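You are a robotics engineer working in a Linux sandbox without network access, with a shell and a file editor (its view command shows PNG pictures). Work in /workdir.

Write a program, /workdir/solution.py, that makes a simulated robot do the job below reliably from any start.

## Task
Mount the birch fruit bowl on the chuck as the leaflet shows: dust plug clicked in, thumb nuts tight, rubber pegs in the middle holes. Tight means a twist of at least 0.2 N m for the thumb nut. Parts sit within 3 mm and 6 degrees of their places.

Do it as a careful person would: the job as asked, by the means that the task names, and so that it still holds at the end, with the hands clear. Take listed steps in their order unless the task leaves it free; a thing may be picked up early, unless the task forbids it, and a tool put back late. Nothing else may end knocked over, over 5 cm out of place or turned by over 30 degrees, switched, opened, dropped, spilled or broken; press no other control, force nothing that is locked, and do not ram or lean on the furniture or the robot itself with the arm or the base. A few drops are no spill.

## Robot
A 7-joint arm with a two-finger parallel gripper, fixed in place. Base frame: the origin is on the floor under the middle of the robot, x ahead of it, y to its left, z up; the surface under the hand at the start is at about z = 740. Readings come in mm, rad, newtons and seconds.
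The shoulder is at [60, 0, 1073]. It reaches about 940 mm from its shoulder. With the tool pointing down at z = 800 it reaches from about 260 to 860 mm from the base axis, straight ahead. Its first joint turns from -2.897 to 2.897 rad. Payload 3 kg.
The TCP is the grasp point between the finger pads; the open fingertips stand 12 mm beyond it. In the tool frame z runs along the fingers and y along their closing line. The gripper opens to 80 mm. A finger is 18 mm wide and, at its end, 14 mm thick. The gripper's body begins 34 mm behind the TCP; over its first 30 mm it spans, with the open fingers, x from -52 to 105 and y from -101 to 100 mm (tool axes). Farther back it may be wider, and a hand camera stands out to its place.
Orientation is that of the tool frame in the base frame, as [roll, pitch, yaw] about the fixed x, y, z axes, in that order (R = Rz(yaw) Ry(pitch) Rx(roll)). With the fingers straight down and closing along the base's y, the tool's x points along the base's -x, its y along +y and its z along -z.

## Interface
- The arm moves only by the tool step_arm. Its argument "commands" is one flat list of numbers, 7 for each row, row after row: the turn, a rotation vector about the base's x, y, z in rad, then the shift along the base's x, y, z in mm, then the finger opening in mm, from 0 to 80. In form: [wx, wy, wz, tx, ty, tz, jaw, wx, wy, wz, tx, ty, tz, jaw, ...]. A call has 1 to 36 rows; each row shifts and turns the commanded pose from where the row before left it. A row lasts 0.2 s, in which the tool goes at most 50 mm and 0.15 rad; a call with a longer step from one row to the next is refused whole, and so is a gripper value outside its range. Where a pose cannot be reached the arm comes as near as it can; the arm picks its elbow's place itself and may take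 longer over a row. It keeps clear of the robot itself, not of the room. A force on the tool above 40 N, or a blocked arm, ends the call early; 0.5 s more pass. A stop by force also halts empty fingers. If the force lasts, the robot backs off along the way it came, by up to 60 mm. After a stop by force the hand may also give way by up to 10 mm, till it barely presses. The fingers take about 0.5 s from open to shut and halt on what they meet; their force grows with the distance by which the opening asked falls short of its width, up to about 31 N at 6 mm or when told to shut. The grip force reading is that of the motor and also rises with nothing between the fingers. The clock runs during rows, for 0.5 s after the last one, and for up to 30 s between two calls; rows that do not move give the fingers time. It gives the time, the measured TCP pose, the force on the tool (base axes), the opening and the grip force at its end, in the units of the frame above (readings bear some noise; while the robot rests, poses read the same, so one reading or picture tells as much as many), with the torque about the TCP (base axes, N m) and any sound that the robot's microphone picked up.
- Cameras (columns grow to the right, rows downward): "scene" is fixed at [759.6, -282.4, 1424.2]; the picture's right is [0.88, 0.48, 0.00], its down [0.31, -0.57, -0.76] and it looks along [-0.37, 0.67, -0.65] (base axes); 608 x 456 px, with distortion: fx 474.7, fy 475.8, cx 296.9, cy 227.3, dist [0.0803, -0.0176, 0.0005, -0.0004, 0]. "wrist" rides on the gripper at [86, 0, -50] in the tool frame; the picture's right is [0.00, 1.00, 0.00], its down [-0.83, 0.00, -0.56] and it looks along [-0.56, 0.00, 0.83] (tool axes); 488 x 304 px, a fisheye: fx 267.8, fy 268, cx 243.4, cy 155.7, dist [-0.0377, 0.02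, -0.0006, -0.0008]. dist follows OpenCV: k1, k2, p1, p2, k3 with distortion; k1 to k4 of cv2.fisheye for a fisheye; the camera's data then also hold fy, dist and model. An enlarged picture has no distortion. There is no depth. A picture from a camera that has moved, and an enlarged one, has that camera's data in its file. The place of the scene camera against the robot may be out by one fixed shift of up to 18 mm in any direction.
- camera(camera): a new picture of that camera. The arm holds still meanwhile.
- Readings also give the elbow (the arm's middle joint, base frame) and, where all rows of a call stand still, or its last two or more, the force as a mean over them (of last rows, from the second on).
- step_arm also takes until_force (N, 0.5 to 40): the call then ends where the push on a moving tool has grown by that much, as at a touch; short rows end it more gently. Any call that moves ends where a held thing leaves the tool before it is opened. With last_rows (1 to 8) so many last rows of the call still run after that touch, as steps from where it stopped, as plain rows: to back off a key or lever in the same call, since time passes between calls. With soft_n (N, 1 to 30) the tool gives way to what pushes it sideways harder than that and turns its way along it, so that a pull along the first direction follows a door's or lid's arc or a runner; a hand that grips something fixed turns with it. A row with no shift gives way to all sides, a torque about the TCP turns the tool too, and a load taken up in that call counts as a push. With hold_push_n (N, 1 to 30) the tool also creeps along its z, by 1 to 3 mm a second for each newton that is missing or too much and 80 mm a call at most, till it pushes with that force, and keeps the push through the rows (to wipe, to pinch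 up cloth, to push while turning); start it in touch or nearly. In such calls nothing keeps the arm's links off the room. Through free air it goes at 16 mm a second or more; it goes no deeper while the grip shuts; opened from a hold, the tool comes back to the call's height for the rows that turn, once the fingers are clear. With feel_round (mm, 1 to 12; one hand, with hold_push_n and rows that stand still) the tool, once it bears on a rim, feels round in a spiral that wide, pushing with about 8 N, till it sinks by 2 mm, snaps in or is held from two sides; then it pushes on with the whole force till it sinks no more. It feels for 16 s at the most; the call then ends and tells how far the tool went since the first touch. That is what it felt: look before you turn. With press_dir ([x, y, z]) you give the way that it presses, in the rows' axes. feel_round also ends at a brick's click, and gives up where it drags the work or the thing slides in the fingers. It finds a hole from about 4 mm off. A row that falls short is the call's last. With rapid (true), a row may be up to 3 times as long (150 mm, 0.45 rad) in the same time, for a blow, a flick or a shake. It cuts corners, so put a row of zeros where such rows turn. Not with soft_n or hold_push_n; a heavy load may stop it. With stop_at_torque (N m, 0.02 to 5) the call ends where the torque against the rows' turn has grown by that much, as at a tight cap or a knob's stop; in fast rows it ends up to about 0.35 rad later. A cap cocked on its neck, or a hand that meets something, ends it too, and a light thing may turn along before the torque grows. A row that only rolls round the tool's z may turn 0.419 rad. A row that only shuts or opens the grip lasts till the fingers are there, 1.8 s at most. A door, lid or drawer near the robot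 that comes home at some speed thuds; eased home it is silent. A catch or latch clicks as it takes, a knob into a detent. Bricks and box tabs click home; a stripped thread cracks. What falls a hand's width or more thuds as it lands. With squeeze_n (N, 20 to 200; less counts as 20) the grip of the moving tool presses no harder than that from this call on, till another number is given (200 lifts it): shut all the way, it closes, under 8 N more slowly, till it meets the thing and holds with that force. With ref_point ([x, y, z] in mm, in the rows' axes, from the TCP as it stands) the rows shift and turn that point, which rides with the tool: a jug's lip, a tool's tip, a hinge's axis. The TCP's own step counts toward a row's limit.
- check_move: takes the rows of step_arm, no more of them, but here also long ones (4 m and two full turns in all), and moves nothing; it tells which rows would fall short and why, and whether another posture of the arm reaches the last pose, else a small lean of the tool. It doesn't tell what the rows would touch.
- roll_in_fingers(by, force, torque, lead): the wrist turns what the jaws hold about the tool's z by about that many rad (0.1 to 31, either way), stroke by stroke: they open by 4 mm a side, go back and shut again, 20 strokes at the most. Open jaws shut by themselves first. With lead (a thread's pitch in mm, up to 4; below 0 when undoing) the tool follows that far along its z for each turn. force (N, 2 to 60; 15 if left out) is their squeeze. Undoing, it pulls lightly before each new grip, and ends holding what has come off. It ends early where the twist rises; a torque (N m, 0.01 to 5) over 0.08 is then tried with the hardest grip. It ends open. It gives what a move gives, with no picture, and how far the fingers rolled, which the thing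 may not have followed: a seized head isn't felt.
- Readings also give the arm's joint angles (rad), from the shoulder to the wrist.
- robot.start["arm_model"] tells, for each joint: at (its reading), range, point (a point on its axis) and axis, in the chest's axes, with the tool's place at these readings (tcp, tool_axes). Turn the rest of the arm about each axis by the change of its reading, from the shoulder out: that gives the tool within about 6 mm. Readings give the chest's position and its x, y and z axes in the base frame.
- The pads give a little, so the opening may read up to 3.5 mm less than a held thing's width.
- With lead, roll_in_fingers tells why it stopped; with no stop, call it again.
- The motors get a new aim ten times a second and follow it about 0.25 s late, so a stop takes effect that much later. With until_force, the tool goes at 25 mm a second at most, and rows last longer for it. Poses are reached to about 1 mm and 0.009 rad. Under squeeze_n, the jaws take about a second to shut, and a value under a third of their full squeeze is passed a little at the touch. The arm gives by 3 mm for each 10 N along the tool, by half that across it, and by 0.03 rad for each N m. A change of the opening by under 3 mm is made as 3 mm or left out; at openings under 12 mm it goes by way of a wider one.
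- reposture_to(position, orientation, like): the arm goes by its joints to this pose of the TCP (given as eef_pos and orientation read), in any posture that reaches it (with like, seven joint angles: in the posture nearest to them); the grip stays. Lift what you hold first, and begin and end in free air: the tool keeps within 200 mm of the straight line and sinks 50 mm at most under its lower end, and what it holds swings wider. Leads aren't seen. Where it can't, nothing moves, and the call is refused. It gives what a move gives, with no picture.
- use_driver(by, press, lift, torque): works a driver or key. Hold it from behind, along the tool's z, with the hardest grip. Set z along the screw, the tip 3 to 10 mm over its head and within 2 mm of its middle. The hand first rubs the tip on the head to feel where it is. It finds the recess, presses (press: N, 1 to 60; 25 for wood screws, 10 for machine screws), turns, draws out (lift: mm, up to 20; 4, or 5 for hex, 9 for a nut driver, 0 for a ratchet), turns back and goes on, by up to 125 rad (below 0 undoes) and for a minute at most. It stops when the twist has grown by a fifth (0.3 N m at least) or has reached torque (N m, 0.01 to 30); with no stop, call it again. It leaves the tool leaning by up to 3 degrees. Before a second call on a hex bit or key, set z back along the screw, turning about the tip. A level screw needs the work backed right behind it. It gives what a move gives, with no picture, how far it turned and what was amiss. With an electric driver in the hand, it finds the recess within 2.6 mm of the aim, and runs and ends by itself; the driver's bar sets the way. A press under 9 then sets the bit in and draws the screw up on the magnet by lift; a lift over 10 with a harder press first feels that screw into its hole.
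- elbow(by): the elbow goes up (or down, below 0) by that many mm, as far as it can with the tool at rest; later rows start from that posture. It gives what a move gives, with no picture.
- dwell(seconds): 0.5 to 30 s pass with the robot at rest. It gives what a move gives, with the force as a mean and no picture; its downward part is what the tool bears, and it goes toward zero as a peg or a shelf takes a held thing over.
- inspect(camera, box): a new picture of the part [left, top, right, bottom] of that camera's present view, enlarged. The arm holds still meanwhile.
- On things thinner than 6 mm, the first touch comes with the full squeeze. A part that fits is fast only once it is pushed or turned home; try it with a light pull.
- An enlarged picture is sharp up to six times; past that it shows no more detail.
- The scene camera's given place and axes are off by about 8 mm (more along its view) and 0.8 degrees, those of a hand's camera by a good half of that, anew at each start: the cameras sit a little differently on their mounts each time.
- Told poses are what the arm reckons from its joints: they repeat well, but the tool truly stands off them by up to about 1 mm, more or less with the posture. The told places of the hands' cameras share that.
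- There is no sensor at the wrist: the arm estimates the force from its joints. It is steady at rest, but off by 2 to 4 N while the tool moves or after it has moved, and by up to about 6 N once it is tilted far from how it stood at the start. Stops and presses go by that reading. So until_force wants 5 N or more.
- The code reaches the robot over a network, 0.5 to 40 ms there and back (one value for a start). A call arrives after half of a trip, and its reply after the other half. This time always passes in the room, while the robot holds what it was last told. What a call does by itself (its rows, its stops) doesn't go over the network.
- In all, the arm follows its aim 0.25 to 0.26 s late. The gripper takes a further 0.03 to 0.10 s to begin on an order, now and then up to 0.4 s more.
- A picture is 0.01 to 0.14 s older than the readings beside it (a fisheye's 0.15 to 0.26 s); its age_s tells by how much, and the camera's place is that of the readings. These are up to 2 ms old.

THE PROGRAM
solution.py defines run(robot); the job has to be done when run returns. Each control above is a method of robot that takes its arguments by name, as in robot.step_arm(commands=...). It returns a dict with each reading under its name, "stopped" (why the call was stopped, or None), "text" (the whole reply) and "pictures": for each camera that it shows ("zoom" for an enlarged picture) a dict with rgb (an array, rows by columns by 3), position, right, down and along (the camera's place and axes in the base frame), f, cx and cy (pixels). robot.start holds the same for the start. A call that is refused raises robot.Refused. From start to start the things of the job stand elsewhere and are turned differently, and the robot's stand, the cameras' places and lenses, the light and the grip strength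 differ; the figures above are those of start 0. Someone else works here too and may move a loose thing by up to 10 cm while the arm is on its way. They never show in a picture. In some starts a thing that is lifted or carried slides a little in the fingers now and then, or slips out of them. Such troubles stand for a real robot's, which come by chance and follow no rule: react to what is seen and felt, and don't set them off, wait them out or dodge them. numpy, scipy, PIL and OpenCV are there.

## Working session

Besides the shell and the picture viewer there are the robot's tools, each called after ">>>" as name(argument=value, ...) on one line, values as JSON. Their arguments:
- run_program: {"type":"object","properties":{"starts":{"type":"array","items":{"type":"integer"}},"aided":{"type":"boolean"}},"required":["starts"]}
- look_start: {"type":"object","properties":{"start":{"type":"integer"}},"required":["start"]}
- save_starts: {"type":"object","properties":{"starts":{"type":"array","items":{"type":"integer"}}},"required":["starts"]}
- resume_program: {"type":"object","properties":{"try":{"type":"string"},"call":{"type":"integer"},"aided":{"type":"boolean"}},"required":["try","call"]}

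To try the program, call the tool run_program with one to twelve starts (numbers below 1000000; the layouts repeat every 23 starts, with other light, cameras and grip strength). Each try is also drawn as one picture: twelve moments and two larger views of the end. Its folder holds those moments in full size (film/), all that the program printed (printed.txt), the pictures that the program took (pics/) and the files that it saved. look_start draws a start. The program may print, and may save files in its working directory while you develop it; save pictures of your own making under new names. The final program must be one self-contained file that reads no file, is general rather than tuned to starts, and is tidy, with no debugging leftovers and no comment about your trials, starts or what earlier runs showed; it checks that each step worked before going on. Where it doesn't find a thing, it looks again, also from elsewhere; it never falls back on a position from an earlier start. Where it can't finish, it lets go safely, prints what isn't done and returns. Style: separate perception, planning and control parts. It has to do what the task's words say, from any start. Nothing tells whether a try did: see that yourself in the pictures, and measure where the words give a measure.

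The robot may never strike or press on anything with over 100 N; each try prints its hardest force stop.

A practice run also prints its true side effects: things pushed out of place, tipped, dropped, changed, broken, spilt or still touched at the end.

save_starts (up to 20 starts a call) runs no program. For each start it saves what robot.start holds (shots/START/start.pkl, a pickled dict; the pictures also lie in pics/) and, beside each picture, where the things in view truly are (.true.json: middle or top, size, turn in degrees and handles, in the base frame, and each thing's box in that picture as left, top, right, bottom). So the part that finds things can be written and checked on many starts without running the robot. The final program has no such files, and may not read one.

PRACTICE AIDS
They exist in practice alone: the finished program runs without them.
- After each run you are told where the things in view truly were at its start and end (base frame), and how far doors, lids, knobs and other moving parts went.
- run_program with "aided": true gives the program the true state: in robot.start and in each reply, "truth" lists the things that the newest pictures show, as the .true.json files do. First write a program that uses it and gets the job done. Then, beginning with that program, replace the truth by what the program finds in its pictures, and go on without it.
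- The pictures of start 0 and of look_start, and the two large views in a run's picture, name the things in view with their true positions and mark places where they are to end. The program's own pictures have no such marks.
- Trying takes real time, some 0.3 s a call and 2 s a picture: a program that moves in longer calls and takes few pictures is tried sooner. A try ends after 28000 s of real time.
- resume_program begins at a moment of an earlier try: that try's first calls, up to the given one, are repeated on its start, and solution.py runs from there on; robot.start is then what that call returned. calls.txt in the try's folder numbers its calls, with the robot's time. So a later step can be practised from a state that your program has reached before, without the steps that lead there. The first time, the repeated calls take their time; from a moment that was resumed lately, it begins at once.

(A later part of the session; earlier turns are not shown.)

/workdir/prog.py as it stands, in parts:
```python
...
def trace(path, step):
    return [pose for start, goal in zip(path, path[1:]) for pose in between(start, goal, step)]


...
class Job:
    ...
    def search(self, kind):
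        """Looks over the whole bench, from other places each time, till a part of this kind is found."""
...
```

```bash
cd /workdir && cat src/48_bench.py src/50_plan.py
```

```text
# ============================================================================
# Perception: the map of the bench
# ============================================================================

@dataclasses.dataclass(eq=False)
class Part:
    kind: Kind
    pose: Pose

    @property
    def spot(self):
        return self.pose(self.kind.pinch)

    def corners(self):
        return [self.pose(solid.corners) for solid in self.kind.bulk]


class Bench:
    """Where the chuck, the fixed things and the parts are, as last seen."""

    def __init__(self, chuck, leaflet):
        self.chuck, self.table = chuck, chuck.p[2] - JAW_HEIGHT
        self.loose, self.mounted = [], []
        self.fixtures, self.fixed_skin = [], np.zeros((0, 3))
        self.footprints, self.holders, self.ruled_out = [], [], []
        for solid in CHUCK_BULK:
            self.add_fixture(chuck(solid.corners))
        if leaflet is not None:
            self.add_fixture(grown(leaflet, 3.0))

    def add_fixture(self, corners):
        self.fixtures.append(corners)
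        self.fixed_skin = np.vstack([self.fixed_skin, Solid(corners).skin()])
        self.footprints.append(corners[corners[:, 2] < self.table + 5])

    def others(self, part):
        return [other for other in self.loose + self.mounted if other is not part]

    def skin(self, without=None):
        """Points all over everything that stands on the bench."""
        return np.vstack([self.fixed_skin, *(part.pose(part.kind.skin) for part in self.others(without))])

    def blockers(self, height, without=None):
        """What of the known things rises above this height, and so can hide things there."""
        solids = self.fixtures + [corners for part in self.others(without) for corners in part.corners()]
        return [np.maximum(corners, [-np.inf, -np.inf, height]) for corners in solids if corners[:, 2].max() > height + 3]

    def free_seats(self, kind):
        """Where parts of this kind are yet to be set down on the chuck, the farthest from the arm first."""
        seats = [Part(kind, self.chuck @ seat.raised(kind.proud)) for seat in kind.seats]
        return [seat.pose for seat in sorted(seats, key=lambda seat: -apart(seat.spot, SHOULDER))
                if all(apart(seat.spot, part.spot) > 10 for part in self.mounted if part.kind is kind)]

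    def missing(self, kind):
        return len(kind.seats) - sum(part.kind is kind for part in self.loose + self.mounted)

    def take_stock(self, views, kind, about, radius):
        """Enters missing parts of a kind, those first that most pictures agree on."""
        blockers = self.blockers(self.table + kind.stands_on + kind.waist)
        sightings = [(Part(kind, fit.pose), fit.support ** 2, view.mm_per_pixel(fit.pose.p)) for view in views
                     for fit in find_parts(view, kind, self.table, blockers, about=about, radius=radius)]

        def credit(part):
            doubted = any(other.kind is kind and apart(other.spot, part.spot) < 15 for other in self.ruled_out)
            return sum(weight for other, weight, _ in sightings if apart(other.spot, part.spot) < 12) * (0.2 if doubted else 1)

        for part, _, _ in sorted(sightings, key=lambda seen: seen[2] / seen[1] - 100 * credit(seen[0])):
            if self.missing(kind) and credit(part) > 0.45 and self.has_room_for(part):
                self.enter(part)

    def has_room_for(self, part):
        return all(apart(part.spot, other.spot) > 0.6 * (part.kind.radius + other.kind.radius) for other in self.loose)

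    def enter(self, part):
        self.loose.append(part)
        self.footprints.extend(part.corners())
        if part.kind.stands_on and all(apart(holder.p, part.spot) > 10 for holder in self.holders):
            self.holders.append(part.pose)
            self.add_fixture(lathe((36, self.table), (36, part.pose.p[2]), count=12) + part.pose.p * [1, 1, 0])

    def dressed(self, part, seats):
        """The bench as it will be with this part gone from its place, and ones like it at the seats."""
        future = copy.copy(self)
        future.loose = [other for other in self.loose if other is not part]
        future.mounted = self.mounted + [Part(part.kind, seat) for seat in seats]
        return future

    def sight(self, view, part, reach):
        """Fits a loose part anew. True if it is there."""
        blockers = self.blockers(part.pose.p[2] + part.kind.waist, part)
        fit = refit(view, part.kind, part.pose, reach, blockers)
        if fit.support < 0.5 or fit.shown < 0.25:
            return False
        part.pose = fit.pose
        return True

    def sight_chuck(self, view, blockers):
        """The chuck's pose as this picture shows it, from the plates on it or else from its jaws."""
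        plates = [self.chuck.inverse() @ part.pose for part in self.mounted if part.kind is PLATES]
        shape = Shape(BRIGHT, rims=[(plate(rim), sign) for plate in plates for rim, sign in PLATE.rims]) if plates else CHUCK
        height = self.chuck.p[2] + (PLATE_TOP if plates else 0.0)
        fit = fit_shape(view, shape, self.chuck, [1, 1, 1, 0, 0, 0.004], 2.0, [*blockers, *self.blockers(height)])
        return fit.pose if fit.support > 0.5 and fit.shown > 0.08 else self.chuck

    def sight_placed(self, view, part):
        """The pose of a part that has been left on the chuck, where it may sit high or tilted; None if it isn't seen."""
        blockers = self.blockers(part.pose.p[2] + part.kind.waist, part) + own_blockers(part)
        fits = [fit_shape(view, part.kind.shape, part.pose.raised(height), [0.5, 0.5, 4.0, 0.01, 0.01, 0.005], 3.0, blockers)
                for height in (0.0, 5.0, -5.0)]
        fit = max(fits, key=lambda fit: fit.support)
        return fit.pose if fit.support > 0.45 else None


def own_blockers(part):
    return [part.pose(LUG_SOLID)] if part.kind is PLATES else []


def sight_held(view, part, tool):
    """The pose of a part between the fingers, where it may have slid or swivelled; None if it isn't seen."""
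    snug, loose = (fit_shape(view, part.kind.shape, part.pose, spread, reach, own_blockers(part), Pose(part.spot, tool.R))
                   for spread, reach in (([1.0, 0.5, 1.0, 0.003, 0.005, 0.02], 2.5), ([3.0, 0.5, 3.0, 0.01, 0.1, 0.03], 6.0)))
    fit = loose if loose.support > snug.support + 0.1 else snug
    return fit.pose if fit.support > 0.4 else None

# ============================================================================
# Planning
# ============================================================================

ARM_FOLDED, ARM_STRETCHED = 175.0, 709.0    # range of the wrist's distance from the shoulder
WRIST_BACK, WRIST_ASIDE = 207.0, 88.0       # the wrist's place against the TCP
WRIST_MIDDLE, WRIST_SWING = 0.785, 2.55     # range of wrist_angle
EASY_REACH = 500.0
PITCHES = (0.0, 0.15, -0.15, 0.3, -0.3, -0.4, 0.45, 0.55, 0.65, 0.75)
PITCH_COST = 25.0
TAKE_SLACK, LEAVE_SLACK = 16.0, 9.0         # opening beyond a part's width
HOVER = 55.0
HAND_BODY = [Solid(grown(corners, (5.0, 5.0, 3.0))) for corners in (
    box((-32, 32), (-102, 102), (-100, -34)), box((-52, 0), (-22, 22), (-100, -34)),
    box((32, 105), (-18, 18), (-100, -34)), lathe((65, -280), (65, -100), count=8))]

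Transfer = collections.namedtuple("Transfer", "cost hand held way_out goal")


def hand_solids(opening):
    return HAND_BODY + [Solid(grown(piece, (1.5, 1.5, 0.0))) for piece in fingers(opening)]


def load_solids(kind, held):
    """A part as solids in the tool frame."""
    return [Solid(held(solid.corners)) for solid in kind.bulk]


def backed(hand, distance):
    return hand @ Pose((0.0, 0.0, -distance))


def wrist_angle(pose):
    """The tool's heading against its bearing from the shoulder, on the branch that the wrist can reach."""
    return wrap(pose.heading - bearing(pose.p - SHOULDER) - WRIST_MIDDLE) + WRIST_MIDDLE


def reach_to_spare(pose):
    """About how many mm the arm, with its elbow up, is from the end of its reach with the tool there."""
    along, outward = pose.R[:, 2], unit((pose.p - SHOULDER) * [1, 1, 0])
    wrist = pose([0.0, 0.0, -WRIST_BACK]) - WRIST_ASIDE * unit(outward - along * (outward @ along))
    stretch, sideways = np.linalg.norm(wrist - SHOULDER), abs(np.cross(outward, along)[2])
    return min(ARM_STRETCHED - stretch, 0.3 * (stretch - ARM_FOLDED),
               100 * (WRIST_SWING - 1.5 * sideways - abs(wrist_angle(pose) - WRIST_MIDDLE)))


def between(start, goal, step):
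    """Poses along the straight line to the goal; the wrist turns the way round that its range allows."""
    swing = wrist_angle(goal) - wrist_angle(start) + wrap(bearing(goal.p - SHOULDER) - bearing(start.p - SHOULDER))
    tip = Rotation.from_matrix(turn(-UP * swing) @ goal.R @ start.R.T).as_rotvec()
    count = int(max(1, np.ceil(np.linalg.norm(goal.p - start.p) / step), np.ceil((abs(swing) + np.linalg.norm(tip)) / 0.14)))
    return [Pose(start.p + (goal.p - start.p) * t, turn(UP * swing * t) @ turn(tip * t) @ start.R)
            for t in np.arange(1, count + 1) / count]


def trace(path, step):
    return [pose for start, goal in zip(path, path[1:]) for pose in between(start, goal, step)]


class Room:
    """The free space over the bench."""

    FAR = 25.0

    def __init__(self, bench, without=None):
        self.points, self.table = bench.skin(without), bench.table

    def gap(self, solids, pose):
        """The least distance, up to FAR, from the solids at this pose to anything on the bench, or to its top."""
        corners = pose(np.concatenate([solid.corners for solid in solids]))
        points = (self.within(self.points, corners) - pose.p) @ pose.R
        gaps = [solid.distance(self.within(points, solid.corners)).min(initial=self.FAR) for solid in solids]
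        return min(*gaps, corners[:, 2].min() - self.table)

    def within(self, points, corners):
        for axis in (2, 1, 0):
            along = points[:, axis]
            points = points[(along > corners[:, axis].min() - self.FAR) & (along < corners[:, axis].max() + self.FAR)]
        return points

    def passable(self, solids, poses, margin=0.0, spare=0.0):
        return (all(reach_to_spare(pose) > spare for pose in poses)
                and all(self.gap(solids, pose) > margin for pose in poses))


def plan_route(room, solids, start, goal):
    """Poses that lead up, across and down to the goal, no higher than is needed; None if there are none."""
    for margin, rise, pull in itertools.product((18.0, 3.0), np.arange(0.0, 330.0, 20.0), (0.0, 1.0)):
        height = max(start.p[2], goal.p[2]) + rise
        first, last = (pose.raised(height - pose.p[2]) for pose in (start, goal))
        across = [first, *between(first, last, 20.0)]
        middle = across[len(across) // 2]
        outward = (middle.p - SHOULDER) * [1, 1, 0]
        middle = middle.moved(pull * (EASY_REACH * unit(outward) - outward))
        if room.passable(solids, trace([first, middle, last], 20.0), margin, -3.0):
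            return [first, middle, last, goal]
    return None


def plan_way_out(room, solids, hand):
    """Poses that bring a gripped part to where it can rise freely, or None."""
    shifts = [np.zeros(3), *(polar(distance, angle) for distance in (25, 50, 80, 120) for angle in np.arange(12) * np.pi / 6)]
    for shift, rise in itertools.product(shifts, (12.0, 22.0, 6.0)):
        way = [hand.raised(rise), hand.raised(rise).moved(shift)]
        if room.passable(solids, trace([*way, way[1].raised(110.0)], 12.0), 3.0, -2.0):
            return way
    return None


def hand_on(part, heading, pitch):
    """The tool pose that pinches a part near the fingertips."""
    pose = Pose.tool(part.spot, heading, pitch)
    lowest = pose(box((-9, 9), (0,), (6,)))[:, 2].min()
    return backed(pose, 6.0).raised(max(0.0, part.pose.p[2] + part.kind.floor - lowest))


def grips(part, pitch):
    """Tool poses that take a part, each with the part's pose in the tool frame and a cost.

    A plate that is taken askew swings into line as the fingers shut.
    """
    if part.kind is not PLATES:
        return [(hand, hand.inverse() @ part.pose, 0.0)
                for hand in (hand_on(part, heading, pitch) for heading in np.arange(24) * np.pi / 12)]
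    return [(hand_on(part, heading + skew, pitch), hand_on(part, heading, pitch).inverse() @ part.pose, 90.0 * abs(skew))
            for heading in part.pose.yaw + QUARTERS for skew in (0.0, 0.35, -0.35)]


def awkwardness(room, solids, hand):
    """How unfit a tool pose is for taking or leaving a part; infinite if the hand can't get there and away."""
    approach = [*(backed(hand, distance) for distance in np.linspace(0.0, HOVER, 4)),
                *(backed(hand, HOVER).raised(height) for height in (30.0, 70.0))]
    if not room.passable(solids, approach):
        return np.inf
    shortfalls = (15.0 - room.gap(HAND_BODY, hand), 8.0 - room.gap(solids[len(HAND_BODY):], hand.raised(6.0)),
                  0.5 * (15.0 - min(map(reach_to_spare, approach))))
    return np.maximum(shortfalls, 0.0).sum() + abs(wrist_angle(hand) - 0.3)


def plan_landing(room, kind, held, goals):
    """The cost of the handiest tool pose that leaves a part, held in this way, at one of the goals, and that pose."""
    solids, least, best = hand_solids(kind.width + LEAVE_SLACK), np.inf, None
    for rank, goal in enumerate(goals):
        for spin in [0.0] if kind is PLATES else np.arange(16) * np.pi / 8:
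            hand, cost = goal @ Pose.level((0, 0, 0), spin) @ held.inverse(), 12.0 * rank / len(goals)
            if cost < least and (cost := cost + awkwardness(room, solids, hand)) < least:
                least, best = cost, hand
    return least, best


def plan_transfer(bench, part, goals, tool, failed=()):
    """The handiest way to take a part and leave it at one of the goal poses; None if there is none.

    Grips like the tool's present pose are preferred, and grips like those that have failed are avoided.
    """
    kind, room = part.kind, Room(bench, part)
    taking, holding = hand_solids(kind.width + TAKE_SLACK), hand_solids(kind.width)
    best = Transfer(np.inf, None, None, None, None)
    for pitch in PITCHES:
        if PITCH_COST * abs(pitch) >= best.cost:
            break
        options = [(cost + PITCH_COST * abs(pitch) + awkwardness(room, taking, hand) + np.linalg.norm(tool.turn_to(hand)) ** 0.5
                    + sum(20.0 for bad in failed if apart(bad.p, hand.p) < 20 and np.linalg.norm(bad.turn_to(hand)) < 0.3),
                    hand, held) for hand, held, cost in grips(part, pitch)]
        landing = None
        for cost, hand, held in sorted(options, key=lambda option: option[0])[:6]:
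            if cost >= best.cost:
                break
            if landing is None or kind is PLATES:
                extra, leaving = plan_landing(room, kind, held, goals)
                landing = extra, leaving and leaving @ held
            way_out = cost + landing[0] < best.cost and plan_way_out(room, holding + load_solids(kind, held), hand)
            if way_out:
                best = Transfer(cost + landing[0], hand, held, way_out, landing[1])
    return best if best.hand else None


def plan_rests(bench, part):
    """Free places on the bench to set a part down, from where it is easily taken again; the best first."""
    kind = part.kind
    if kind.stands_on:
        empty = [holder for holder in bench.holders if all(apart(holder.p, other.spot) > 10 for other in bench.loose)]
        return sorted(empty, key=lambda holder: apart(holder.p, SHOULDER))
    known = Solid(grown(np.concatenate(bench.footprints), (0, 0, 100.0)))
    spots = lattice(np.arange(-BENCH_RADIUS, BENCH_RADIUS, 15.0)).reshape(-1, 3) + bench.chuck.p - UP * JAW_HEIGHT
    size = 1.5 * kind.radius if kind is PLATES else kind.radius
    spots = spots[(known.distance(spots) < -size) & (apart(spots, bench.chuck.p) > PLATE_RADIUS + 90)]
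    free = cKDTree(bench.skin(part)[:, :2]).query(spots[:, :2])[0] - size
    costs = (0.15 * apart(spots, part.spot) + 0.4 * np.maximum(abs(apart(spots, SHOULDER) - EASY_REACH) - 150, 0)
             - np.minimum(free, 40.0) - 0.3 * np.minimum(apart(spots, bench.chuck.p), 260.0))
    chosen = []
    for index in np.argsort(costs):
        if free[index] > 6.0 and len(chosen) < 4 and all(apart(spots[index], other) > 40 for other in chosen):
            chosen.append(spots[index])
    yaws = np.add.outer([-0.8, -0.15, -1.45], [0.0, np.pi]).ravel() if kind is PLATES else [0.0]
    return [Pose.level(spot, bearing(spot - SHOULDER) + yaw) @ Pose(np.multiply(kind.pinch, [-1, -1, 0]))
            for spot in chosen for yaw in yaws]


def parts_in_the_way(bench, part, goal, tool):
    """The loose parts that would be much harder to take once this part and the others of its kind are on the chuck."""
    def cost(bench, other):
        plan = plan_transfer(bench, other, plan_rests(bench, other), tool)
        return plan.cost if plan else np.inf

    def future(other):
        return bench.dressed(part, [goal] if other.kind is part.kind else bench.free_seats(part.kind))

    return [other for other in bench.loose if other is not part and apart(other.spot, bench.chuck.p) < PLATE_RADIUS + 130
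            and cost(future(other), other) > cost(bench, other) + 20.0]


def plan_next(bench, kind, tool):
    """The part to move next to get this kind onto the chuck, and whether it is only to be set aside."""
    parts = sorted((part for part in bench.loose if part.kind is kind),
                   key=lambda part: -apart(part.spot, SHOULDER) if kind is PEGS else apart(part.spot, bench.chuck.p))
    for part in parts:
        direct = plan_transfer(bench, part, bench.free_seats(kind), tool)
        if kind is not PEGS and (direct is None or direct.cost > 30.0):
            aside = plan_transfer(bench, part, plan_rests(bench, part), tool)
            if aside and (direct is None or aside.cost < direct.cost - 20.0):
                return part, True
        if direct:
            in_the_way = parts_in_the_way(bench, part, direct.goal, tool) if kind is PLATES else []
            return (in_the_way[0], True) if in_the_way else (part, False)
    return parts[0], True


def plan_station(lens, point, height, side=0.0):
    """A tool pose from which the hand camera looks down on a point from this height."""
    heading = bearing(point - SHOULDER) + side
    poses = [aimed_at(lens, point, heading, height / np.cos(0.59 - pitch), pitch) for pitch in (0.3, 0.45, 0.15, 0.0, -0.15)]
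    return max(poses, key=lambda pose: min(reach_to_spare(pose), 10.0))


def aimed_at(lens, point, heading, distance, pitch):
    """The tool pose that has the point in the middle of the hand camera's picture."""
    pose = Pose.tool((0, 0, 0), heading, pitch)
    return Pose(point - (pose @ lens)([0.0, 0.0, distance]), pose.R)
```

```bash
cd /workdir && cat src/60_arm.py src/65_scout.py src/70_job.py
```

```text
# ============================================================================
# Control: the arm, its gripper and its cameras
# ============================================================================

WRIST_PLAY = 0.013


class Arm:
    """Moves the tool by measured poses and keeps the latest readings."""

    def __init__(self, robot):
        self.robot = robot
        self.reading = robot.start
        self.opening = 80.0
        self.mount = Pose()
        self.at_rest = True
        self.asked = self.pose
        self.first_view = View(robot.camera(camera="wrist")["pictures"]["wrist"])
        self.told_lens = self.pose.inverse() @ self.first_view.told

    @property
    def pose(self):
        return Pose(self.reading["eef_pos"], Rotation.from_euler("xyz", self.reading["orientation"]).as_matrix())

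    @property
    def width(self):
        return self.reading["width"]

    @property
    def heard(self):
        return "heard:" in self.reading["text"]

    def run(self, steps, **options):
        """Runs rows of (turn, shift). Returns why they ended early, or None."""
        rows = [[*map(float, step), float(self.opening)] for step in steps]
        for first in range(0, len(rows), 36):
            self.reading = self.robot.step_arm(commands=sum(rows[first:first + 36], []), **options)
            self.at_rest = not np.any(rows[-1][:6])
            if "out of reach" in self.reading["text"]:
                return "out of reach"
            if self.reading["stopped"]:
                return self.reading["stopped"]
        return None

    def move(self, *goals, step=40.0, rest=1, **options):
        """Goes through the poses on straight lines, `step` mm a row."""
        poses = [self.pose]
        if np.linalg.norm(poses[0].turn_to(self.asked)) < WRIST_PLAY:
            poses = [Pose(poses[0].p, self.asked.R)]
        for goal in goals:
            poses += between(poses[-1], goal, step)
        self.asked = poses[-1]
        steps = [np.r_[a.turn_to(b), b.p - a.p] for a, b in zip(poses, poses[1:])]
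        return self.run(steps + [np.zeros(6)] * rest, **options)

    def spin(self, angle, step, sink=0.0, **options):
        """Turns about the vertical, after one row for the fingers."""
        count = int(np.ceil(abs(angle) / step))
        self.asked = self.asked.moved(np.zeros(3), UP * angle)
        return self.run([np.zeros(6)] + [np.r_[UP * angle, -UP * sink] / count] * count, **options)

    def raise_elbow(self):
        """Brings the elbow back up where turning the hand has swung it aside."""
        if abs(self.reading["joint angles"][2]) > 0.45:
            self.reading = self.robot.elbow(by=150)

    def wait(self, rows=2, **options):
        return self.run([np.zeros(6)] * rows, **options)

    def grip(self, opening, **options):
        self.opening = opening
        self.wait(2, **options)

    def look(self, points=None):
        """A picture from the hand, enlarged to hold the points if any are given."""
        if not self.at_rest:
            self.wait(1)
        if points is None:
            picture = self.robot.camera(camera="wrist")["pictures"]["wrist"]
        else:
            picture = self.robot.inspect(camera="wrist", box=self.box_round(points))["pictures"]["zoom"]
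        return View(picture, self.mount, [self.pose(grown(piece, 1.2)) for piece in fingers(self.width)])

    def box_round(self, points):
        view = self.preview()
        pixels, size = view.project(points), np.array(view.rgb.shape[1::-1])
        low, high = np.clip(pixels.min(axis=0), 0, size), np.clip(pixels.max(axis=0), 0, size)
        half = np.maximum(high - low, 60) / 2
        middle = np.clip((low + high) / 2, half, size - half)
        return [int(round(v)) for v in (*(middle - half), *(middle + half))]

    def preview(self):
        """The hand camera's present place and lens, without taking a picture."""
        view = copy.copy(self.first_view)
        view.camera = self.pose @ self.lens
        return view

    @property
    def lens(self):
        """The hand camera's pose in the tool frame."""
        return self.told_lens @ self.mount

# ============================================================================
# Control: looking round
# ============================================================================

TABLE_HEIGHT = 740.0
SURVEY_HEIGHT = 390.0       # of the camera over the bench; the hand then clears the leaflet
SURVEY_POINTS = ((430, -0.15), (430, -0.65), (720, -0.6), (720, -0.2), (720, 0.2), (720, 0.6), (430, 0.85), (430, 0.35))
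CHUCK_VIEWS = ((-1.4, 0.0), (-0.9, 0.45), (0.0, 0.55), (0.0, -0.3), (1.57, 0.0), (1.57, 0.45), (2.9, 0.4), (3.1, -0.1))


class Trouble(Exception):
    """A step has not worked."""


def about_shoulder(radius, angle, z):
    return SHOULDER * [1, 1, 0] + polar(radius, angle, z)


def survey_stations(arm, chuck, offset=0.0):
    ahead, table = bearing(chuck.p - SHOULDER), chuck.p[2] - JAW_HEIGHT
    return [plan_station(arm.lens, about_shoulder(radius, ahead + side + offset, table), SURVEY_HEIGHT)
            for radius, side in SURVEY_POINTS]


def look_from(arm, pose, points=None):
    """A picture from a pose that is reached through free air."""
    arm.move(pose)
    arm.raise_elbow()
    return arm.look(points)


def spot_chuck(arm):
    """The chuck's rough pose: guessed from the fixed camera, else swept for, and confirmed from the hand."""
    height = TABLE_HEIGHT + JAW_HEIGHT
    guesses = [fit.pose.p for fit in find_chuck(View(arm.robot.start["pictures"]["scene"]), height)[:2]]
    for guess in guesses + [about_shoulder(560, angle, height) for angle in (0.0, -0.5, 0.5, 1.0, -1.0)]:
        station = plan_station(arm.lens, np.r_[guess[:2], height], SURVEY_HEIGHT - JAW_HEIGHT)
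        fits = find_chuck(look_from(arm, station), height)
        if fits and fits[0].support > 0.7:
            return Pose.level(np.r_[fits[0].pose.p[:2], height], fits[0].pose.yaw)
    raise Trouble("the chuck was not found")


def map_bench(arm):
    """Looks over the bench, calibrates the hand camera on the chuck and returns the map."""
    chuck = spot_chuck(arm)
    ahead, distance = bearing(chuck.p - SHOULDER), apart(chuck.p, SHOULDER)
    survey = [look_from(arm, station) for station in survey_stations(arm, chuck)]
    behind = grown(chuck.p + polar(260, ahead, 60), 170.0)
    board = [look_from(arm, Pose.tool(about_shoulder(distance - 60, ahead + side, chuck.p[2] + 220), ahead - side, -0.3), behind)
             for side in (0.16, 0.0, -0.16)]
    arm.move(Pose.tool(chuck.p + UP * 220, ahead))
    close, calibration = [], None
    for stand_off in (190.0, 230.0):
        poses = [aimed_at(arm.lens, chuck.p, ahead + side, stand_off, pitch) for side, pitch in CHUCK_VIEWS]
        close += [look_from(arm, pose, chuck(ring(95, 0))) for pose in poses if reach_to_spare(pose) > 0]
        if calibration := calibrate(close + survey, chuck):
            break
    else:
        raise Trouble("the chuck was not seen clearly")
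    arm.mount, chuck = calibration
    bench = Bench(chuck, find_leaflet([view.remounted(arm.mount) for view in board], chuck.p[2] - JAW_HEIGHT))
    for kind in sorted(KINDS, key=lambda kind: -kind.radius):
        bench.take_stock([view.remounted(arm.mount) for view in survey], kind, chuck.p, BENCH_RADIUS)
    return bench

# ============================================================================
# Control: the job
# ============================================================================

TOUCH = 8.0                 # N
STROKE = 4.6                # the wrist's turn for each new grip on a nut
TIGHT = 0.22                # N m
TRIES = 10


class Job:
    """Takes the parts to the chuck one by one, checks each, and sorts out what goes wrong."""

    def __init__(self, robot):
        self.arm = Arm(robot)
        self.bench = None
        self.load, self.held = None, None
        self.failed_grips, self.lost = [], []
        self.done = []

    def run(self):
        self.bench = map_bench(self.arm)
        for kind in KINDS:
            self.mount_all(kind)
            self.done.append(kind)

    def mount_all(self, kind):
        troubles = 0
        for _ in range(2 * len(kind.seats) + 2 * TRIES):
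            try:
                self.tidy_up()
                if not self.bench.free_seats(kind):
                    return
                self.advance(kind)
            except Trouble as trouble:
                print(f"{kind.name}: {trouble}")
                troubles += 1
                if troubles == TRIES:
                    break
        raise Trouble(f"gave up at the {kind.name}")

    def advance(self, kind):
        """Mounts one part of this kind, or sets one aside that can't go straight on or would be in the way."""
        if not any(part.kind is kind for part in self.bench.loose):
            self.search(kind)
        part, aside = plan_next(self.bench, kind, self.arm.pose)
        goal = self.take(part, plan_rests(self.bench, part) if aside else self.bench.free_seats(kind))
        if aside:
            self.set_aside(goal)
        else:
            self.put_on_chuck(goal)

    # ---- moving about

    def move(self, *goals, **options):
        stopped = self.arm.move(*goals, **options)
        self.check_load()
        return stopped

    def check_load(self):
        if self.load and abs(self.arm.width - self.load.kind.width) > 5.0:
            part, self.load = self.load, None
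            self.lost.append(Part(part.kind, self.arm.pose @ self.held))
            raise Trouble(f"the {part.kind.name} slipped out of the fingers")

    def travel(self, goal):
        solids = hand_solids(self.arm.width) + (load_solids(self.load.kind, self.held) if self.load else [])
        route = plan_route(Room(self.bench), solids, self.arm.pose, goal)
        if route is None:
            raise Trouble("there is no free way")
        if stopped := self.move(*route):
            raise Trouble(f"the arm stopped on its way: {stopped}")
        self.arm.raise_elbow()

    def back_off(self):
        self.move(backed(self.arm.pose, HOVER), step=25.0)

    def look_at(self, *parts, margin=20.0):
        return self.arm.look(grown(np.concatenate([corners for part in parts for corners in part.corners()]), margin))

    # ---- finding parts again

    def tidy_up(self):
        """After a trouble: sets down what is still held, and looks for what has gone from its place."""
        if self.load:
            _, hand = plan_landing(Room(self.bench), self.load.kind, self.held, plan_rests(self.bench, self.load))
            if hand is None:
                raise Trouble("there is no free place on the bench")
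            self.set_aside(hand @ self.held)
        while self.lost:
            part = self.lost.pop()
            self.search_near(part.kind, np.r_[part.spot[:2], self.bench.table])

    def search_near(self, kind, point):
        self.arm.opening, missing, views = 80.0, self.bench.missing(kind), []
        for height, side in ((300.0, 0.0), (300.0, 1.3), (SURVEY_HEIGHT, -0.9)):
            self.travel(plan_station(self.arm.lens, point, height, side))
            views.append(self.arm.look(grown(point, (150, 150, 0))))
            self.bench.take_stock(views, kind, point, 200.0)
            if self.bench.missing(kind) < missing:
                return

    def search(self, kind):
        """Looks over the whole bench, from other places each time, till a part of this kind is found."""
        self.arm.opening, views = 80.0, []
        for offset in (0.1, -0.1):
            for station in survey_stations(self.arm, self.bench.chuck, offset):
                self.travel(station)
                views.append(self.arm.look())
            self.bench.take_stock(views, kind, self.bench.chuck.p, BENCH_RADIUS + 100)
            if any(part.kind is kind for part in self.bench.loose):
                return
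        raise Trouble(f"a {kind.name} was not found")

    def lose(self, part, why):
        self.bench.loose.remove(part)
        self.bench.ruled_out.append(part)
        self.lost.append(part)
        return Trouble(why)

    # ---- taking and leaving

    def line_up(self, part, goals):
        """Brings the open hand over a part, as seen from close by, and returns the plan for taking it."""
        self.arm.opening, seen = part.kind.width + TAKE_SLACK, False
        for _ in range(5):
            plan = plan_transfer(self.bench, part, goals, self.arm.pose, self.failed_grips)
            if plan is None:
                raise Trouble(f"the {part.kind.name} can't be taken where it is")
            hover = backed(plan.hand, HOVER)
            if seen and apart(hover.p, self.arm.pose.p) < 15 and np.linalg.norm(hover.turn_to(self.arm.pose)) < 0.3:
                return plan
            self.failed_grips.append(plan.hand)
            self.travel(hover)
            self.failed_grips.pop()
            seen = self.bench.sight(self.look_at(part), part, 9.0)
            if not seen:
                raise self.lose(part, f"the {part.kind.name} is no longer where it was seen")
        raise Trouble(f"no settled way was found to take the {part.kind.name}")

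    def take(self, part, goals):
        """Takes a part and lifts it clear. Returns the goal pose that suits the grip."""
        arm, plan = self.arm, self.line_up(part, goals)
        self.move(backed(plan.hand, HOVER - 15.0), plan.hand, until_force=TOUCH)
        if np.linalg.norm(arm.pose.p - plan.hand.p) > 3.5:
            self.failed_grips.append(plan.hand)
            self.back_off()
            raise Trouble(f"the hand stopped short of the {part.kind.name}")
        arm.grip(0.0)
        if abs(arm.width - part.kind.width) > 3.0:
            arm.grip(part.kind.width + TAKE_SLACK)
            self.back_off()
            raise Trouble(f"the fingers did not shut on the {part.kind.name}")
        self.bench.loose.remove(part)
        slip = plan.hand.inverse()(arm.pose.p) * [1, 0, 1]
        self.load, self.held = part, Pose(plan.held.p - slip, plan.held.R)
        self.move(*plan.way_out, step=12.0, rest=0)
        return plan.goal

    def lower(self, goal, mouth, on_chuck):
        """Looks at the held part over its goal and lowers it till it rests. Returns by how much it fell short."""
        arm, part = self.arm, self.load
        self.travel(goal.raised(mouth + 14.0) @ self.held.inverse())
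        part.pose = arm.pose @ self.held
        view = self.look_at(part, Part(part.kind, goal), margin=max(5.0, 45.0 - part.kind.radius))
        pose = sight_held(view, part, arm.pose)
        if pose is None:
            raise Trouble(f"the {part.kind.name} is not seen between the fingers")
        part.pose, self.held = pose, arm.pose.inverse() @ pose
        if on_chuck:
            goal = self.bench.sight_chuck(view, part.corners()) @ self.bench.chuck.inverse() @ goal
        hand = goal @ self.held.inverse()
        self.move(hand.raised(mouth + 3.0), step=5.0)
        self.move(hand.raised(-1.5), step=4.0, until_force=TOUCH)
        if mouth and arm.pose.p[2] - hand.p[2] > 1.2:
            arm.wait(3, hold_push_n=10, feel_round=3, press_dir=[0, 0, -1])
            self.check_load()
        return arm.pose.p[2] - hand.p[2]

    def let_go(self):
        part, self.load = self.load, None
        part.pose = self.arm.pose @ self.held
        self.arm.grip(part.kind.width + LEAVE_SLACK)
        self.back_off()
        return part

    def set_aside(self, goal):
        self.lower(goal, self.load.kind.mouth if self.load.kind.stands_on else 0.0, on_chuck=False)
        part = self.let_go()
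        part.pose = goal
        self.bench.loose.append(part)
        if not self.bench.sight(self.look_at(part), part, 6.0):
            raise self.lose(part, f"the {part.kind.name} did not stay where it was set down")

    def put_on_chuck(self, goal):
        kind = self.load.kind
        for _ in range(3):
            if self.lower(goal, kind.mouth - kind.proud, on_chuck=True) < 2.5:
                break
            self.move(self.arm.pose.raised(kind.mouth + 10.0), step=15.0)
        else:
            raise Trouble(f"the {kind.name} does not go into its place")
        part = self.let_go()
        self.drive_home(part, goal.raised(-kind.proud))
        part.pose = goal.raised(-kind.proud)
        self.bench.mounted.append(part)

    # ---- making fast

    def height_over(self, part, seat):
        """Looks how far a part sits above its seat."""
        pose = self.bench.sight_placed(self.look_at(part), part)
        if pose is None or apart(pose.p, seat.p) > 2.5:
            self.lost.append(part)
            raise Trouble(f"the {part.kind.name} is not in its place")
        part.pose = pose
        return part.spot[2] - seat(part.kind.pinch)[2]

    def drive_home(self, part, seat):
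        """Presses or screws a part home as its kind needs, and checks that it sits there."""
        part.pose = seat.raised(part.kind.proud)
        height = self.height_over(part, seat)
        for attempt in range(3):
            if part.kind is NUTS and (attempt == 0 or height > 2.0):
                self.screw_down(seat)
            elif part.kind is PLUGS and (attempt == 0 or height > 2.0) or part.kind is PEGS and height > 2.0:
                self.press_down(part, seat)
            else:
                break
            part.pose = seat
            height = self.height_over(part, seat)
        if height > 2.0:
            self.bench.loose.append(part)
            raise Trouble(f"the {part.kind.name} sits {height:.0f} mm too high")

    def press_down(self, part, seat):
        """Presses on a part's top with the shut fingertips."""
        arm, top = self.arm, part.kind.skin[:, 2].max()
        home = Pose.tool(seat.p + UP * (top + 12.0), arm.pose.heading)
        arm.opening = 0.0
        self.move(home.raised(35.0), home.raised(part.pose.p[2] - seat.p[2] + 4.0), step=15.0)
        for force in (20.0, 33.0):
            self.move(home.raised(-2.0 - force / 2.5), step=1.5, until_force=force)
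            if arm.heard:
                break
        self.move(home.raised(30.0), step=30.0, rest=0)
        arm.opening = part.kind.width + TAKE_SLACK
        self.move(home.raised(HOVER - 10.0), rest=2)

    def screw_down(self, seat):
        """Turns a nut clockwise, grip after grip, till it has twice stopped the wrist."""
        arm, opening = self.arm, NUTS.width + LEAVE_SLACK
        start = Pose.tool(seat.p + UP * 30.0, bearing(seat.p - SHOULDER) + WRIST_MIDDLE + STROKE / 2)
        self.move(start.raised(35.0))
        arm.raise_elbow()
        self.move(start, step=12.0, until_force=TOUCH)
        stops = 0
        for _ in range(16):
            arm.opening = 0.0
            stopped = arm.spin(-STROKE, 0.12 if stops else 0.385, sink=0.7, stop_at_torque=TIGHT)
            turned = wrist_angle(start) - wrist_angle(arm.pose)
            stops = stops + 1 if stopped and (turned < 1.5 or not stops) else 0
            if stops == 2:
                arm.spin(-1.7, 0.1)
                arm.grip(opening)
                self.back_off()
                return
            arm.opening = opening
            arm.spin(turned, 0.385)
            arm.move(start, rest=0)
        self.back_off()
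        raise Trouble("a thumb nut does not come tight")

    # ---- the end

    def withdraw(self):
        """Sets down anything still held and brings the open hand clear."""
        try:
            if self.load:
                self.tidy_up()
        except Trouble:
            if self.load:
                self.arm.move(self.arm.pose.raised(self.bench.table - self.arm.pose.p[2]), until_force=TOUCH)
        self.arm.grip(min(80.0, self.arm.width + TAKE_SLACK))
        self.arm.move(self.arm.pose.raised(100.0))


def run(robot):
    job = Job(robot)
    try:
        job.run()
        print("The bowl is mounted.")
    except (Trouble, robot.Refused) as trouble:
        print(f"Stopped: {trouble}. Not done: " + ", ".join(kind.name for kind in KINDS if kind not in job.done))
    job.withdraw()
```

```bash
cd /workdir && cat devrun.py dev.py tr.sh pics.py; cat t_plan2.py; ls runs tmp | head -120; nproc; free -g
```

```text
"""dev wrapper: runs prog with tracing"""
import sys; sys.path.insert(0,'/workdir')
from dev import *
import prog, traceback, time
def run(robot):
    s=Spy(robot); state={}
    def wrapf(owner,name,show):
        f=getattr(owner,name)
        def g(*a,**k):
            r=f(*a,**k)
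            try: show(r,*a,**k)
            except Exception as e: s.note('show failed',name,repr(e))
            return r
        setattr(owner,name,g)
    def rv(p): return (Rotation.from_matrix(p.R).as_rotvec()*1000).round()
    fits=[]
    def keep(what,view,kind,guess,res,**k):
        if s.log: s.log[-1].setdefault('fits',[]).append(dict(what=what,kind=KINDS.index(kind) if kind else None,guess=guess,res=res,mount=view.told.inverse()@view.camera,**k))
    wrapf(prog,'fit_shape',lambda r,*a,**k: fits.append(r))
    def sup(n): return [(round(f.support,2),round(f.shown,2)) for f in fits[-n:]]
    def m(b,arm):
        state['b']=b; s.note('MAP mount',arm.mount.p,rv(arm.mount),'chuck',b.chuck.p,round(b.chuck.yaw,4),'missing',[b.missing(k) for k in KINDS],'fixtures',len(b.fixtures))
        s.extra=dict(mount=(arm.mount.p,arm.mount.R),chuck=(b.chuck.p,b.chuck.yaw))
    wrapf(prog,'map_bench',m)
    wrapf(prog,'plan_next',lambda r,b,k,t: s.note('NEXT',r[0].kind.name,r[0].spot.round(),'aside' if r[1] else ''))
    wrapf(Job,'line_up',lambda r,j,p,g: s.note(f'PLAN c{r.cost:.0f} pitch {np.pi-r.hand.lean:.2f} w {wrist_angle(r.hand):.1f} -> {wrist_angle(r.goal@r.held.inverse()):.1f} out {apart(r.way_out[1].p,r.hand.p):.0f} goal',r.goal.p.round()))
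    wrapf(Bench,'sight',lambda r,b,v,p,re_: (s.note('SIGHT',p.kind.name,r,p.spot,sup(1)),keep('sight',v,p.kind,p.pose,fits[-1].pose)))
    def sh(r,v,p,t):
        keep('held',v,p.kind,p.pose,r)
        s.note('HELD',p.kind.name,sup(2),*( [t.R.T@(r(p.kind.pinch)-p.spot),(t.R.T@p.pose.turn_to(r)*1000).round()] if r else ['NONE']))
    wrapf(prog,'sight_held',sh)
    wrapf(Bench,'sight_chuck',lambda r,b,v,bl: s.note('CHUCK',sup(1),r.p-b.chuck.p,round((r.yaw-b.chuck.yaw)*1000)))
    wrapf(Bench,'sight_placed',lambda r,b,v,p: (keep('placed',v,p.kind,p.pose,r),s.note('PLACED',p.kind.name,sup(3),*([r.p-p.pose.p,round(r.lean*1000)] if r else ['NONE']))))
    wrapf(Job,'lower',lambda r,*a,**k: s.note('LOWER short',round(r,1)))
    wrapf(Bench,'take_stock',lambda r,b,v,k,*a: s.note('STOCK',k.name,[p.spot[:2].round().tolist() for p in b.loose if p.kind is k]))
    def pr(*a): s.note('PRINT',*a); print(f"[{s.n}]",*a)
    prog.print=pr
    try: prog.run(s)
    except Exception: s.note(traceback.format_exc()); raise
    finally: s.save()
import sys, pickle, numpy as np
sys.path.insert(0,'/workdir')
from prog import *
np.set_printoptions(suppress=True,linewidth=200,precision=2)
STD=('t','eef_pos','orientation','contact_force','wrist_torque','width','grip_force','joint angles','stopped','text','truth','pictures','elbow','chest position','chest axes','arm_model',"joints allow a turn about the tool's z of")
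class Spy:
    def __init__(s,robot,verbose=True):
        s.r=robot; s.start=robot.start; s.Refused=robot.Refused; s.log=[]; s.tag=''; s.extra=None; s.last=robot.start; s.n=0; s.f=open('trace.txt','w'); s.truth=robot.start.get('truth')
    def __getattr__(s,name):
        def call(**k):
            r=getattr(s.r,name)(**k); s.n+=1
            if 'truth' in r: s.truth=r['truth']
            if 'eef_pos' in r:
                s.last=r
                o={a:b for a,b in k.items() if a!='commands'}
                if 'commands' in k:
                    c=np.reshape(k['commands'],(-1,7)); o=f"{len(c)}r d={c[:,3:6].sum(0).round(1).tolist()} j={c[-1,6]:.0f} {o or ''}"
                ex=[l for l in r['text'].split('\n') if l.split(':')[0] not in STD]
                print(s.n,name,o,'-> t',r['t'],r['eef_pos'],r['orientation'],'F',r['contact_force'],'T',r['wrist_torque'],'w',r['width'],r['grip_force'],'q7',r['joint angles'][6],ex or '',file=s.f,flush=True)
            else: print(s.n,name,k if name!='check_move' else r['text'],file=s.f,flush=True)
            for n,p in r.get('pictures',{}).items():
                s.log.append(dict(n=s.n,extra=s.extra,tag=s.tag,pic=p,cam=k.get('camera'),st={a:s.last[a] for a in STD[:8]},truth=r.get('truth')))
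            return r
        return call
    def note(s,*a): print('#',*a,file=s.f,flush=True)
    def save(s): pickle.dump(s.log,open('log.pkl','wb'))
def cal0():
    p,R,cp,cy=pickle.load(open('/workdir/tmp/cal0.pkl','rb')); return Pose(p,R),Pose.level(cp,cy)
def cube(c,h): return np.array(c,float)+np.array(list(itertools.product((-h,h),repeat=3)))
def side(v,c,xr,zr,res,grid=5):
    c=np.array(c,float); d=unit((c-v.camera.p)*[1,1,0]); e=np.cross(d,UP)
    X,Z=np.meshgrid(np.arange(xr[0],xr[1],res),np.arange(zr[1],zr[0],-res))
    im=v.sample(v.rgb,v.project(c+X[...,None]*e+Z[...,None]*UP))[...,::-1].astype(np.uint8).copy()
    for x in np.arange(np.ceil(xr[0]/grid)*grid,xr[1],grid):
        for z in np.arange(np.ceil(zr[0]/grid)*grid,zr[1],grid): cv2.circle(im,(int(round((x-xr[0])/res)),int(round((zr[1]-z)/res))),1 if x and z else 2,(0,255,0),-1)
    return im
def bgr(l): return np.ascontiguousarray((l['pic']['rgb'] if isinstance(l,dict) else l.rgb)[...,::-1]).astype(np.uint8)
sys.path.insert(0,'/workdir/tmp')
from mont import mont

def tool_of(l):
    st=l['st']; return Pose(st['eef_pos'],Rotation.from_euler('xyz',st['orientation']).as_matrix())
def view_of(l,mount=Pose()):
    if l['cam']=='scene': return View(l['pic'])
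    T=tool_of(l); margin=box(*[(-1.2,1.2)]*3)
    return View(l['pic'],mount,[T((s[:,None]+margin).reshape(-1,3)) for s in fingers(l['st']['width'])])
def draw(v,shape,pose,im=None,col=(0,255,0),k=1):
    im=bgr(v).copy() if im is None else im
    p,n=shape.outline(v,pose)
    for q in v.project(pose(p)): cv2.circle(im,(int(round(q[0]*k)),int(round(q[1]*k))),0 if k<2 else 1,col,-1)
    return im
#!/bin/bash
# usage: tr.sh run [from [to]] ; compact trace (N=1: notes only)
R=$(ls -d runs/*$1* | tail -1)
awk -v a=${2:-0} -v b=${3:-99999} '/^[0-9]/{n=$1} n>=a&&n<=b' $R/trace.txt | grep -v ' inspect \| camera ' | { if [ -n "$N" ]; then awk '/^[0-9]/{n=$1} /^#/{print n,$0}'; else cat; fi; } | sed -E -e 's/step_arm //; s/the force on the tool changed by as much as was asked[^"]*/FORCE/; s/, /,/g; s/ q7 [-0-9.]*//; s/ T \[[^]]*\]//; s/\[.mean force: [^]]*\].\]//; s/ +/ /g; s/(\] )\[[-0-9.,]*\] F/\1F/' | cut -c1-${W:-200}
"""usage: pics.py run n1 n2 ... ; montage of logged pictures with fits"""
from dev import *
import glob
def logs(r): return pickle.load(open(sorted(glob.glob(f'runs/*{r}*'))[-1]+'/log.pkl','rb'))
def show(l,fits=True):
    im=bgr(l).copy()
    for f in l.get('fits',[]) if fits else []:
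        v=view_of(l,f['mount']); sh=KINDS[f['kind']].shape
        draw(v,sh,f['guess'],im,(255,0,0))
        if f['res'] is not None: draw(v,sh,f['res'],im,(0,255,0))
    cv2.putText(im,str(l['n']),(3,15),0,0.55,(0,0,255),2); return im
if __name__=='__main__':
    ims=[]; import os
    for a in sys.argv[1:]:
        if 'start' in a: L={l['n']:l for l in logs(a)}
        else: ims.append(show(L[min(L,key=lambda n:abs(n-int(a)-0.1))]))
    mont(ims,'tmp/m.png',int(os.environ.get('C',3)),float(os.environ.get('S',1)))
from dev import *
import time,sys
def load(r):
    C,L,P=pickle.load(open(f'tmp/bench_{r}.pkl','rb')); b=Bench(C,L)
    for k,p in P: b.enter(Part(KINDS[k],p))
    return b
def table(b,p,opening=None):
    room=Room(b,p); S=hand_solids(p.kind.width+TAKE_SLACK); be=bearing(p.spot-SHOULDER)
    H=p.pose.yaw+QUARTERS if p.kind is PLATES else be+np.arange(-3,7)*np.pi/6
    print('      ',' '.join(f'{wrist_angle(hand_on(p,h,0)):7.1f}' for h in H))
    for pitch in sorted(PITCHES):
        o=[]
        for h in H:
            T=hand_on(p,h,pitch); o.append(''.join('.' if reach_to_spare(q)>0 else 'R' for q in (T,backed(T,HOVER),backed(T,HOVER).raised(70)))+f'{room.gap(S,T):4.0f}')
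        print(f'{pitch:6.2f}',' '.join(o))
if __name__=='__main__':
  for r,k,d in (('017_start27',PLATES,181),('017_start29',PLATES,212),('017_start30',PLATES,217),('017_start30',PLATES,392),('017_start30',PEGS,437),('017_start34',PLATES,427)):
    b=load(r); p=min([p for p in b.loose if p.kind is k],key=lambda p:abs(apart(p.spot,b.chuck.p)-d)+(0 if k is PLATES else -apart(p.spot,SHOULDER))); print(r,k.name,apart(p.spot,SHOULDER).round()); table(b,p)
runs:
002_start0
003_start0
004_start0
005_start0
006_start0
007_start0
008_start0
009_start0
010_start0
011_start0
012_start0
013_start0
014_start0
015_start0
016_start23
016_start24
016_start26
017_start26
017_start27
017_start29
017_start30
017_start33
017_start34
018_start0
019_start23
019_start24
019_start27
020_start23
020_start25
020_start27
020_start28

tmp:
__pycache__
a.png
b.png
bench_016_start23.pkl
bench_016_start24.pkl
bench_017_start27.pkl
bench_017_start29.pkl
bench_017_start30.pkl
bench_017_start34.pkl
cal0.pkl
m.png
m2.png
mont.py
x_chuck.npy
x_plate.npy
2
               total        used        free      shared  buff/cache   available
Mem:               3           0           3           0           0           3
Swap:              0           0           0
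```

```bash
cd /workdir && ls runs/020_start23; python3 - <<'E'
import re,glob
for r in sorted(glob.glob('runs/020*')):
    L=[l for l in open(r+'/trace.txt') if re.match(r'\d+ step_arm',l)]
    print(r)
    for i,l in enumerate(L):
        if l.split()[2]=='18r' and 'j=0' in l and 'stop_at' not in l and 'until' not in l:
            T=lambda l: float(re.search(r' T \[([^]]*)\]',l).group(1).split(',')[2])
            w=lambda l: re.search(r' w ([\d.]+) ([\d.]+)',l).groups()
            print('  ',l.split()[0],'prev',T(L[i-1]),'held',T(l),w(l),'open',T(L[i+1]),'diff',round(T(l)-T(L[i+1]),3))
E
```

```text
calls.txt
film
film.png
log.pkl
pics
printed.txt
solution.py
trace.txt
runs/020_start23
   116 prev 0.02 held 0.05 ('21.9', '43.1') open -0.01 diff 0.06
   170 prev -0.28 held 0.38 ('24.4', '42.6') open 0.03 diff 0.35
   194 prev -0.1 held 0.01 ('24.6', '43.0') open 0.03 diff -0.02
   229 prev -0.32 held -0.03 ('24.2', '43.1') open -0.18 diff 0.15
   280 prev -0.31 held 0.16 ('24.4', '43.1') open 0.08 diff 0.08
   330 prev 0.07 held 0.2 ('24.4', '42.9') open -0.08 diff 0.28
runs/020_start25
   129 prev 0.2 held 0.15 ('21.7', '43.9') open 0.19 diff -0.04
   166 prev 0.35 held 0.3 ('24.8', '44.2') open 0.28 diff 0.02
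   191 prev 0.32 held 0.37 ('24.4', '44.3') open 0.23 diff 0.14
   226 prev 0.24 held 0.18 ('24.1', '43.7') open 0.2 diff -0.02
   246 prev -0.09 held 0.57 ('24.4', '44.4') open 0.1 diff 0.47
   298 prev 0.07 held 0.38 ('24.3', '44.2') open 0.2 diff 0.18
   340 prev 0.45 held 0.41 ('24.4', '43.6') open 0.38 diff 0.03
runs/020_start27
   193 prev -0.04 held 0.04 ('24.8', '24.8') open -0.05 diff 0.09
   247 prev 0.11 held 0.0 ('24.8', '25.2') open -0.18 diff 0.18
   302 prev -0.17 held 0.05 ('25.1', '24.5') open -0.14 diff 0.19
   345 prev 0.07 held 0.05 ('24.8', '25.0') open -0.11 diff 0.16
   370 prev -0.09 held 0.01 ('24.8', '25.4') open 0.01 diff 0.0
   391 prev 0.04 held -0.03 ('15.8', '25.0') open 0.07 diff -0.1
   466 prev -0.17 held 0.11 ('15.8', '25.1') open 0.1 diff 0.01
runs/020_start28
   99 prev 0.19 held 0.15 ('18.7', '40.2') open 0.18 diff -0.03
   175 prev 0.34 held 0.13 ('24.6', '39.8') open 0.15 diff -0.02
   198 prev 0.15 held 0.31 ('24.4', '39.5') open 0.18 diff 0.13
   224 prev 0.35 held 0.19 ('24.9', '40.2') open 0.17 diff 0.02
   240 prev 0.09 held 0.29 ('24.2', '40.4') open 0.29 diff 0.0
   259 prev 0.22 held 0.37 ('24.4', '39.6') open 0.19 diff 0.18
   303 prev 0.21 held 0.15 ('24.6', '39.9') open 0.16 diff -0.01
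```

```bash
cd /workdir && python3 - <<'E'
import re,glob
r='runs/020_start28'
L=[l for l in open(r+'/trace.txt') if re.match(r'\d+ step_arm',l)]
T=lambda l: float(re.search(r' T \[([^]]*)\]',l).group(1).split(',')[2])
q=lambda l: float(re.search(r' q7 ([-\d.]+)',l).group(1))
w=lambda l: re.search(r' w ([\d.]+) ([\d.]+)',l).groups()
for i,l in enumerate(L):
    if 'stop_at_torque' in l:
        print(l.split()[0],l.split()[2],'dq',round(q(l)-q(L[i-1]),2),'T',T(L[i-1]),T(l),w(l),'STOP' if 'stopped:' in l or 'torque against' in l else '')
E
grep -m1 "stop_at_torque" runs/020_start28/trace.txt | cut -c1-500; grep "stop_at_torque" runs/020_start28/trace.txt | tail -1 | cut -c1-700
```

```text
162 13r dq 4.24 T 0.26 0.43 ('24.6', '40.0') 
165 13r dq 4.24 T 0.2 0.25 ('24.4', '39.8') 
168 13r dq 4.24 T 0.16 0.07 ('24.4', '39.9') 
171 13r dq 3.27 T 0.1 0.2 ('24.4', '39.9') 
174 36r dq 0.47 T 0.1 0.34 ('24.6', '40.1') 
181 13r dq 4.24 T 0.4 0.28 ('24.2', '39.6') 
184 13r dq 0.39 T 0.04 0.32 ('24.4', '40.2') 
187 36r dq 3.82 T 0.25 0.38 ('24.6', '39.8') 
188 4r dq 0.42 T 0.38 0.35 ('24.6', '40.0') 
191 13r dq 4.24 T 0.2 0.26 ('24.6', '39.9') 
194 13r dq 3.76 T 0.23 0.29 ('24.4', '40.2') 
197 36r dq 0.22 T 0.43 0.15 ('24.2', '39.7') 
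217 13r dq 4.23 T 0.4 0.06 ('24.9', '40.1') 
220 13r dq 0.89 T 0.12 0.22 ('24.6', '39.9') 
223 36r dq 1.17 T 0.13 0.35 ('24.9', '39.2') 
230 13r dq 4.22 T 0.26 0.24 ('24.6', '39.9') 
233 13r dq 4.21 T 0.24 0.26 ('24.4', '39.9') 
236 13r dq 1.41 T 0.12 0.16 ('24.4', '40.3') 
239 36r dq 0.01 T -0.03 0.09 ('24.2', '39.8') 
246 13r dq 4.22 T 0.27 0.25 ('24.4', '39.9') 
249 13r dq 4.23 T 0.2 0.11 ('24.4', '39.6') 
252 13r dq 4.2 T 0.28 0.35 ('24.2', '39.9') 
255 13r dq 2.84 T 0.22 0.3 ('24.6', '40.6') 
258 36r dq 0.12 T 0.08 0.22 ('24.4', '40.3') 
277 13r dq 4.33 T 0.27 0.21 ('24.6', '39.9') 
280 13r dq 4.34 T 0.21 0.08 ('24.6', '39.6') 
283 13r dq 4.34 T 0.13 0.25 ('24.4', '40.3') 
286 13r dq 4.34 T 0.14 0.14 ('24.6', '39.3') 
289 13r dq 0.71 T 0.04 0.26 ('24.6', '39.9') 
292 36r dq 3.91 T 0.22 0.18 ('24.6', '39.8') 
293 4r dq 0.42 T 0.18 0.41 ('24.6', '40.0') 
296 13r dq 4.33 T 0.28 0.24 ('24.6', '39.8') 
299 13r dq 1.07 T 0.07 0.29 ('24.4', '39.9') 
302 36r dq 0.97 T 0.14 0.21 ('24.6', '40.3') 
162 step_arm 13r d=[0.0, 0.0, -0.7] j=0 {'stop_at_torque': 0.22} -> t 312.9 [424.8, 420.0, 858.5] [-3.142, -0.002, 2.48] F [-0.7, -1.6, -0.2] T [0.01, 0.35, 0.43] w 24.6 40.0 q7 1.272 ['stops so far: 1, the hardest at 40 N']
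302 step_arm 36r d=[0.0, 0.0, -0.6] j=0 {'stop_at_torque': 0.22} -> t 638.9 [387.2, 381.6, 858.8] [3.141, 0.005, -0.213] F [3.2, 0.2, -1.4] T [0.02, 0.35, 0.21] w 24.6 40.3 q7 -2.072 ['stops so far: 1, the hardest at 40 N', 'stopped in row 11: the torque grew by the amount asked; the commanded pose is now the measured one']
```

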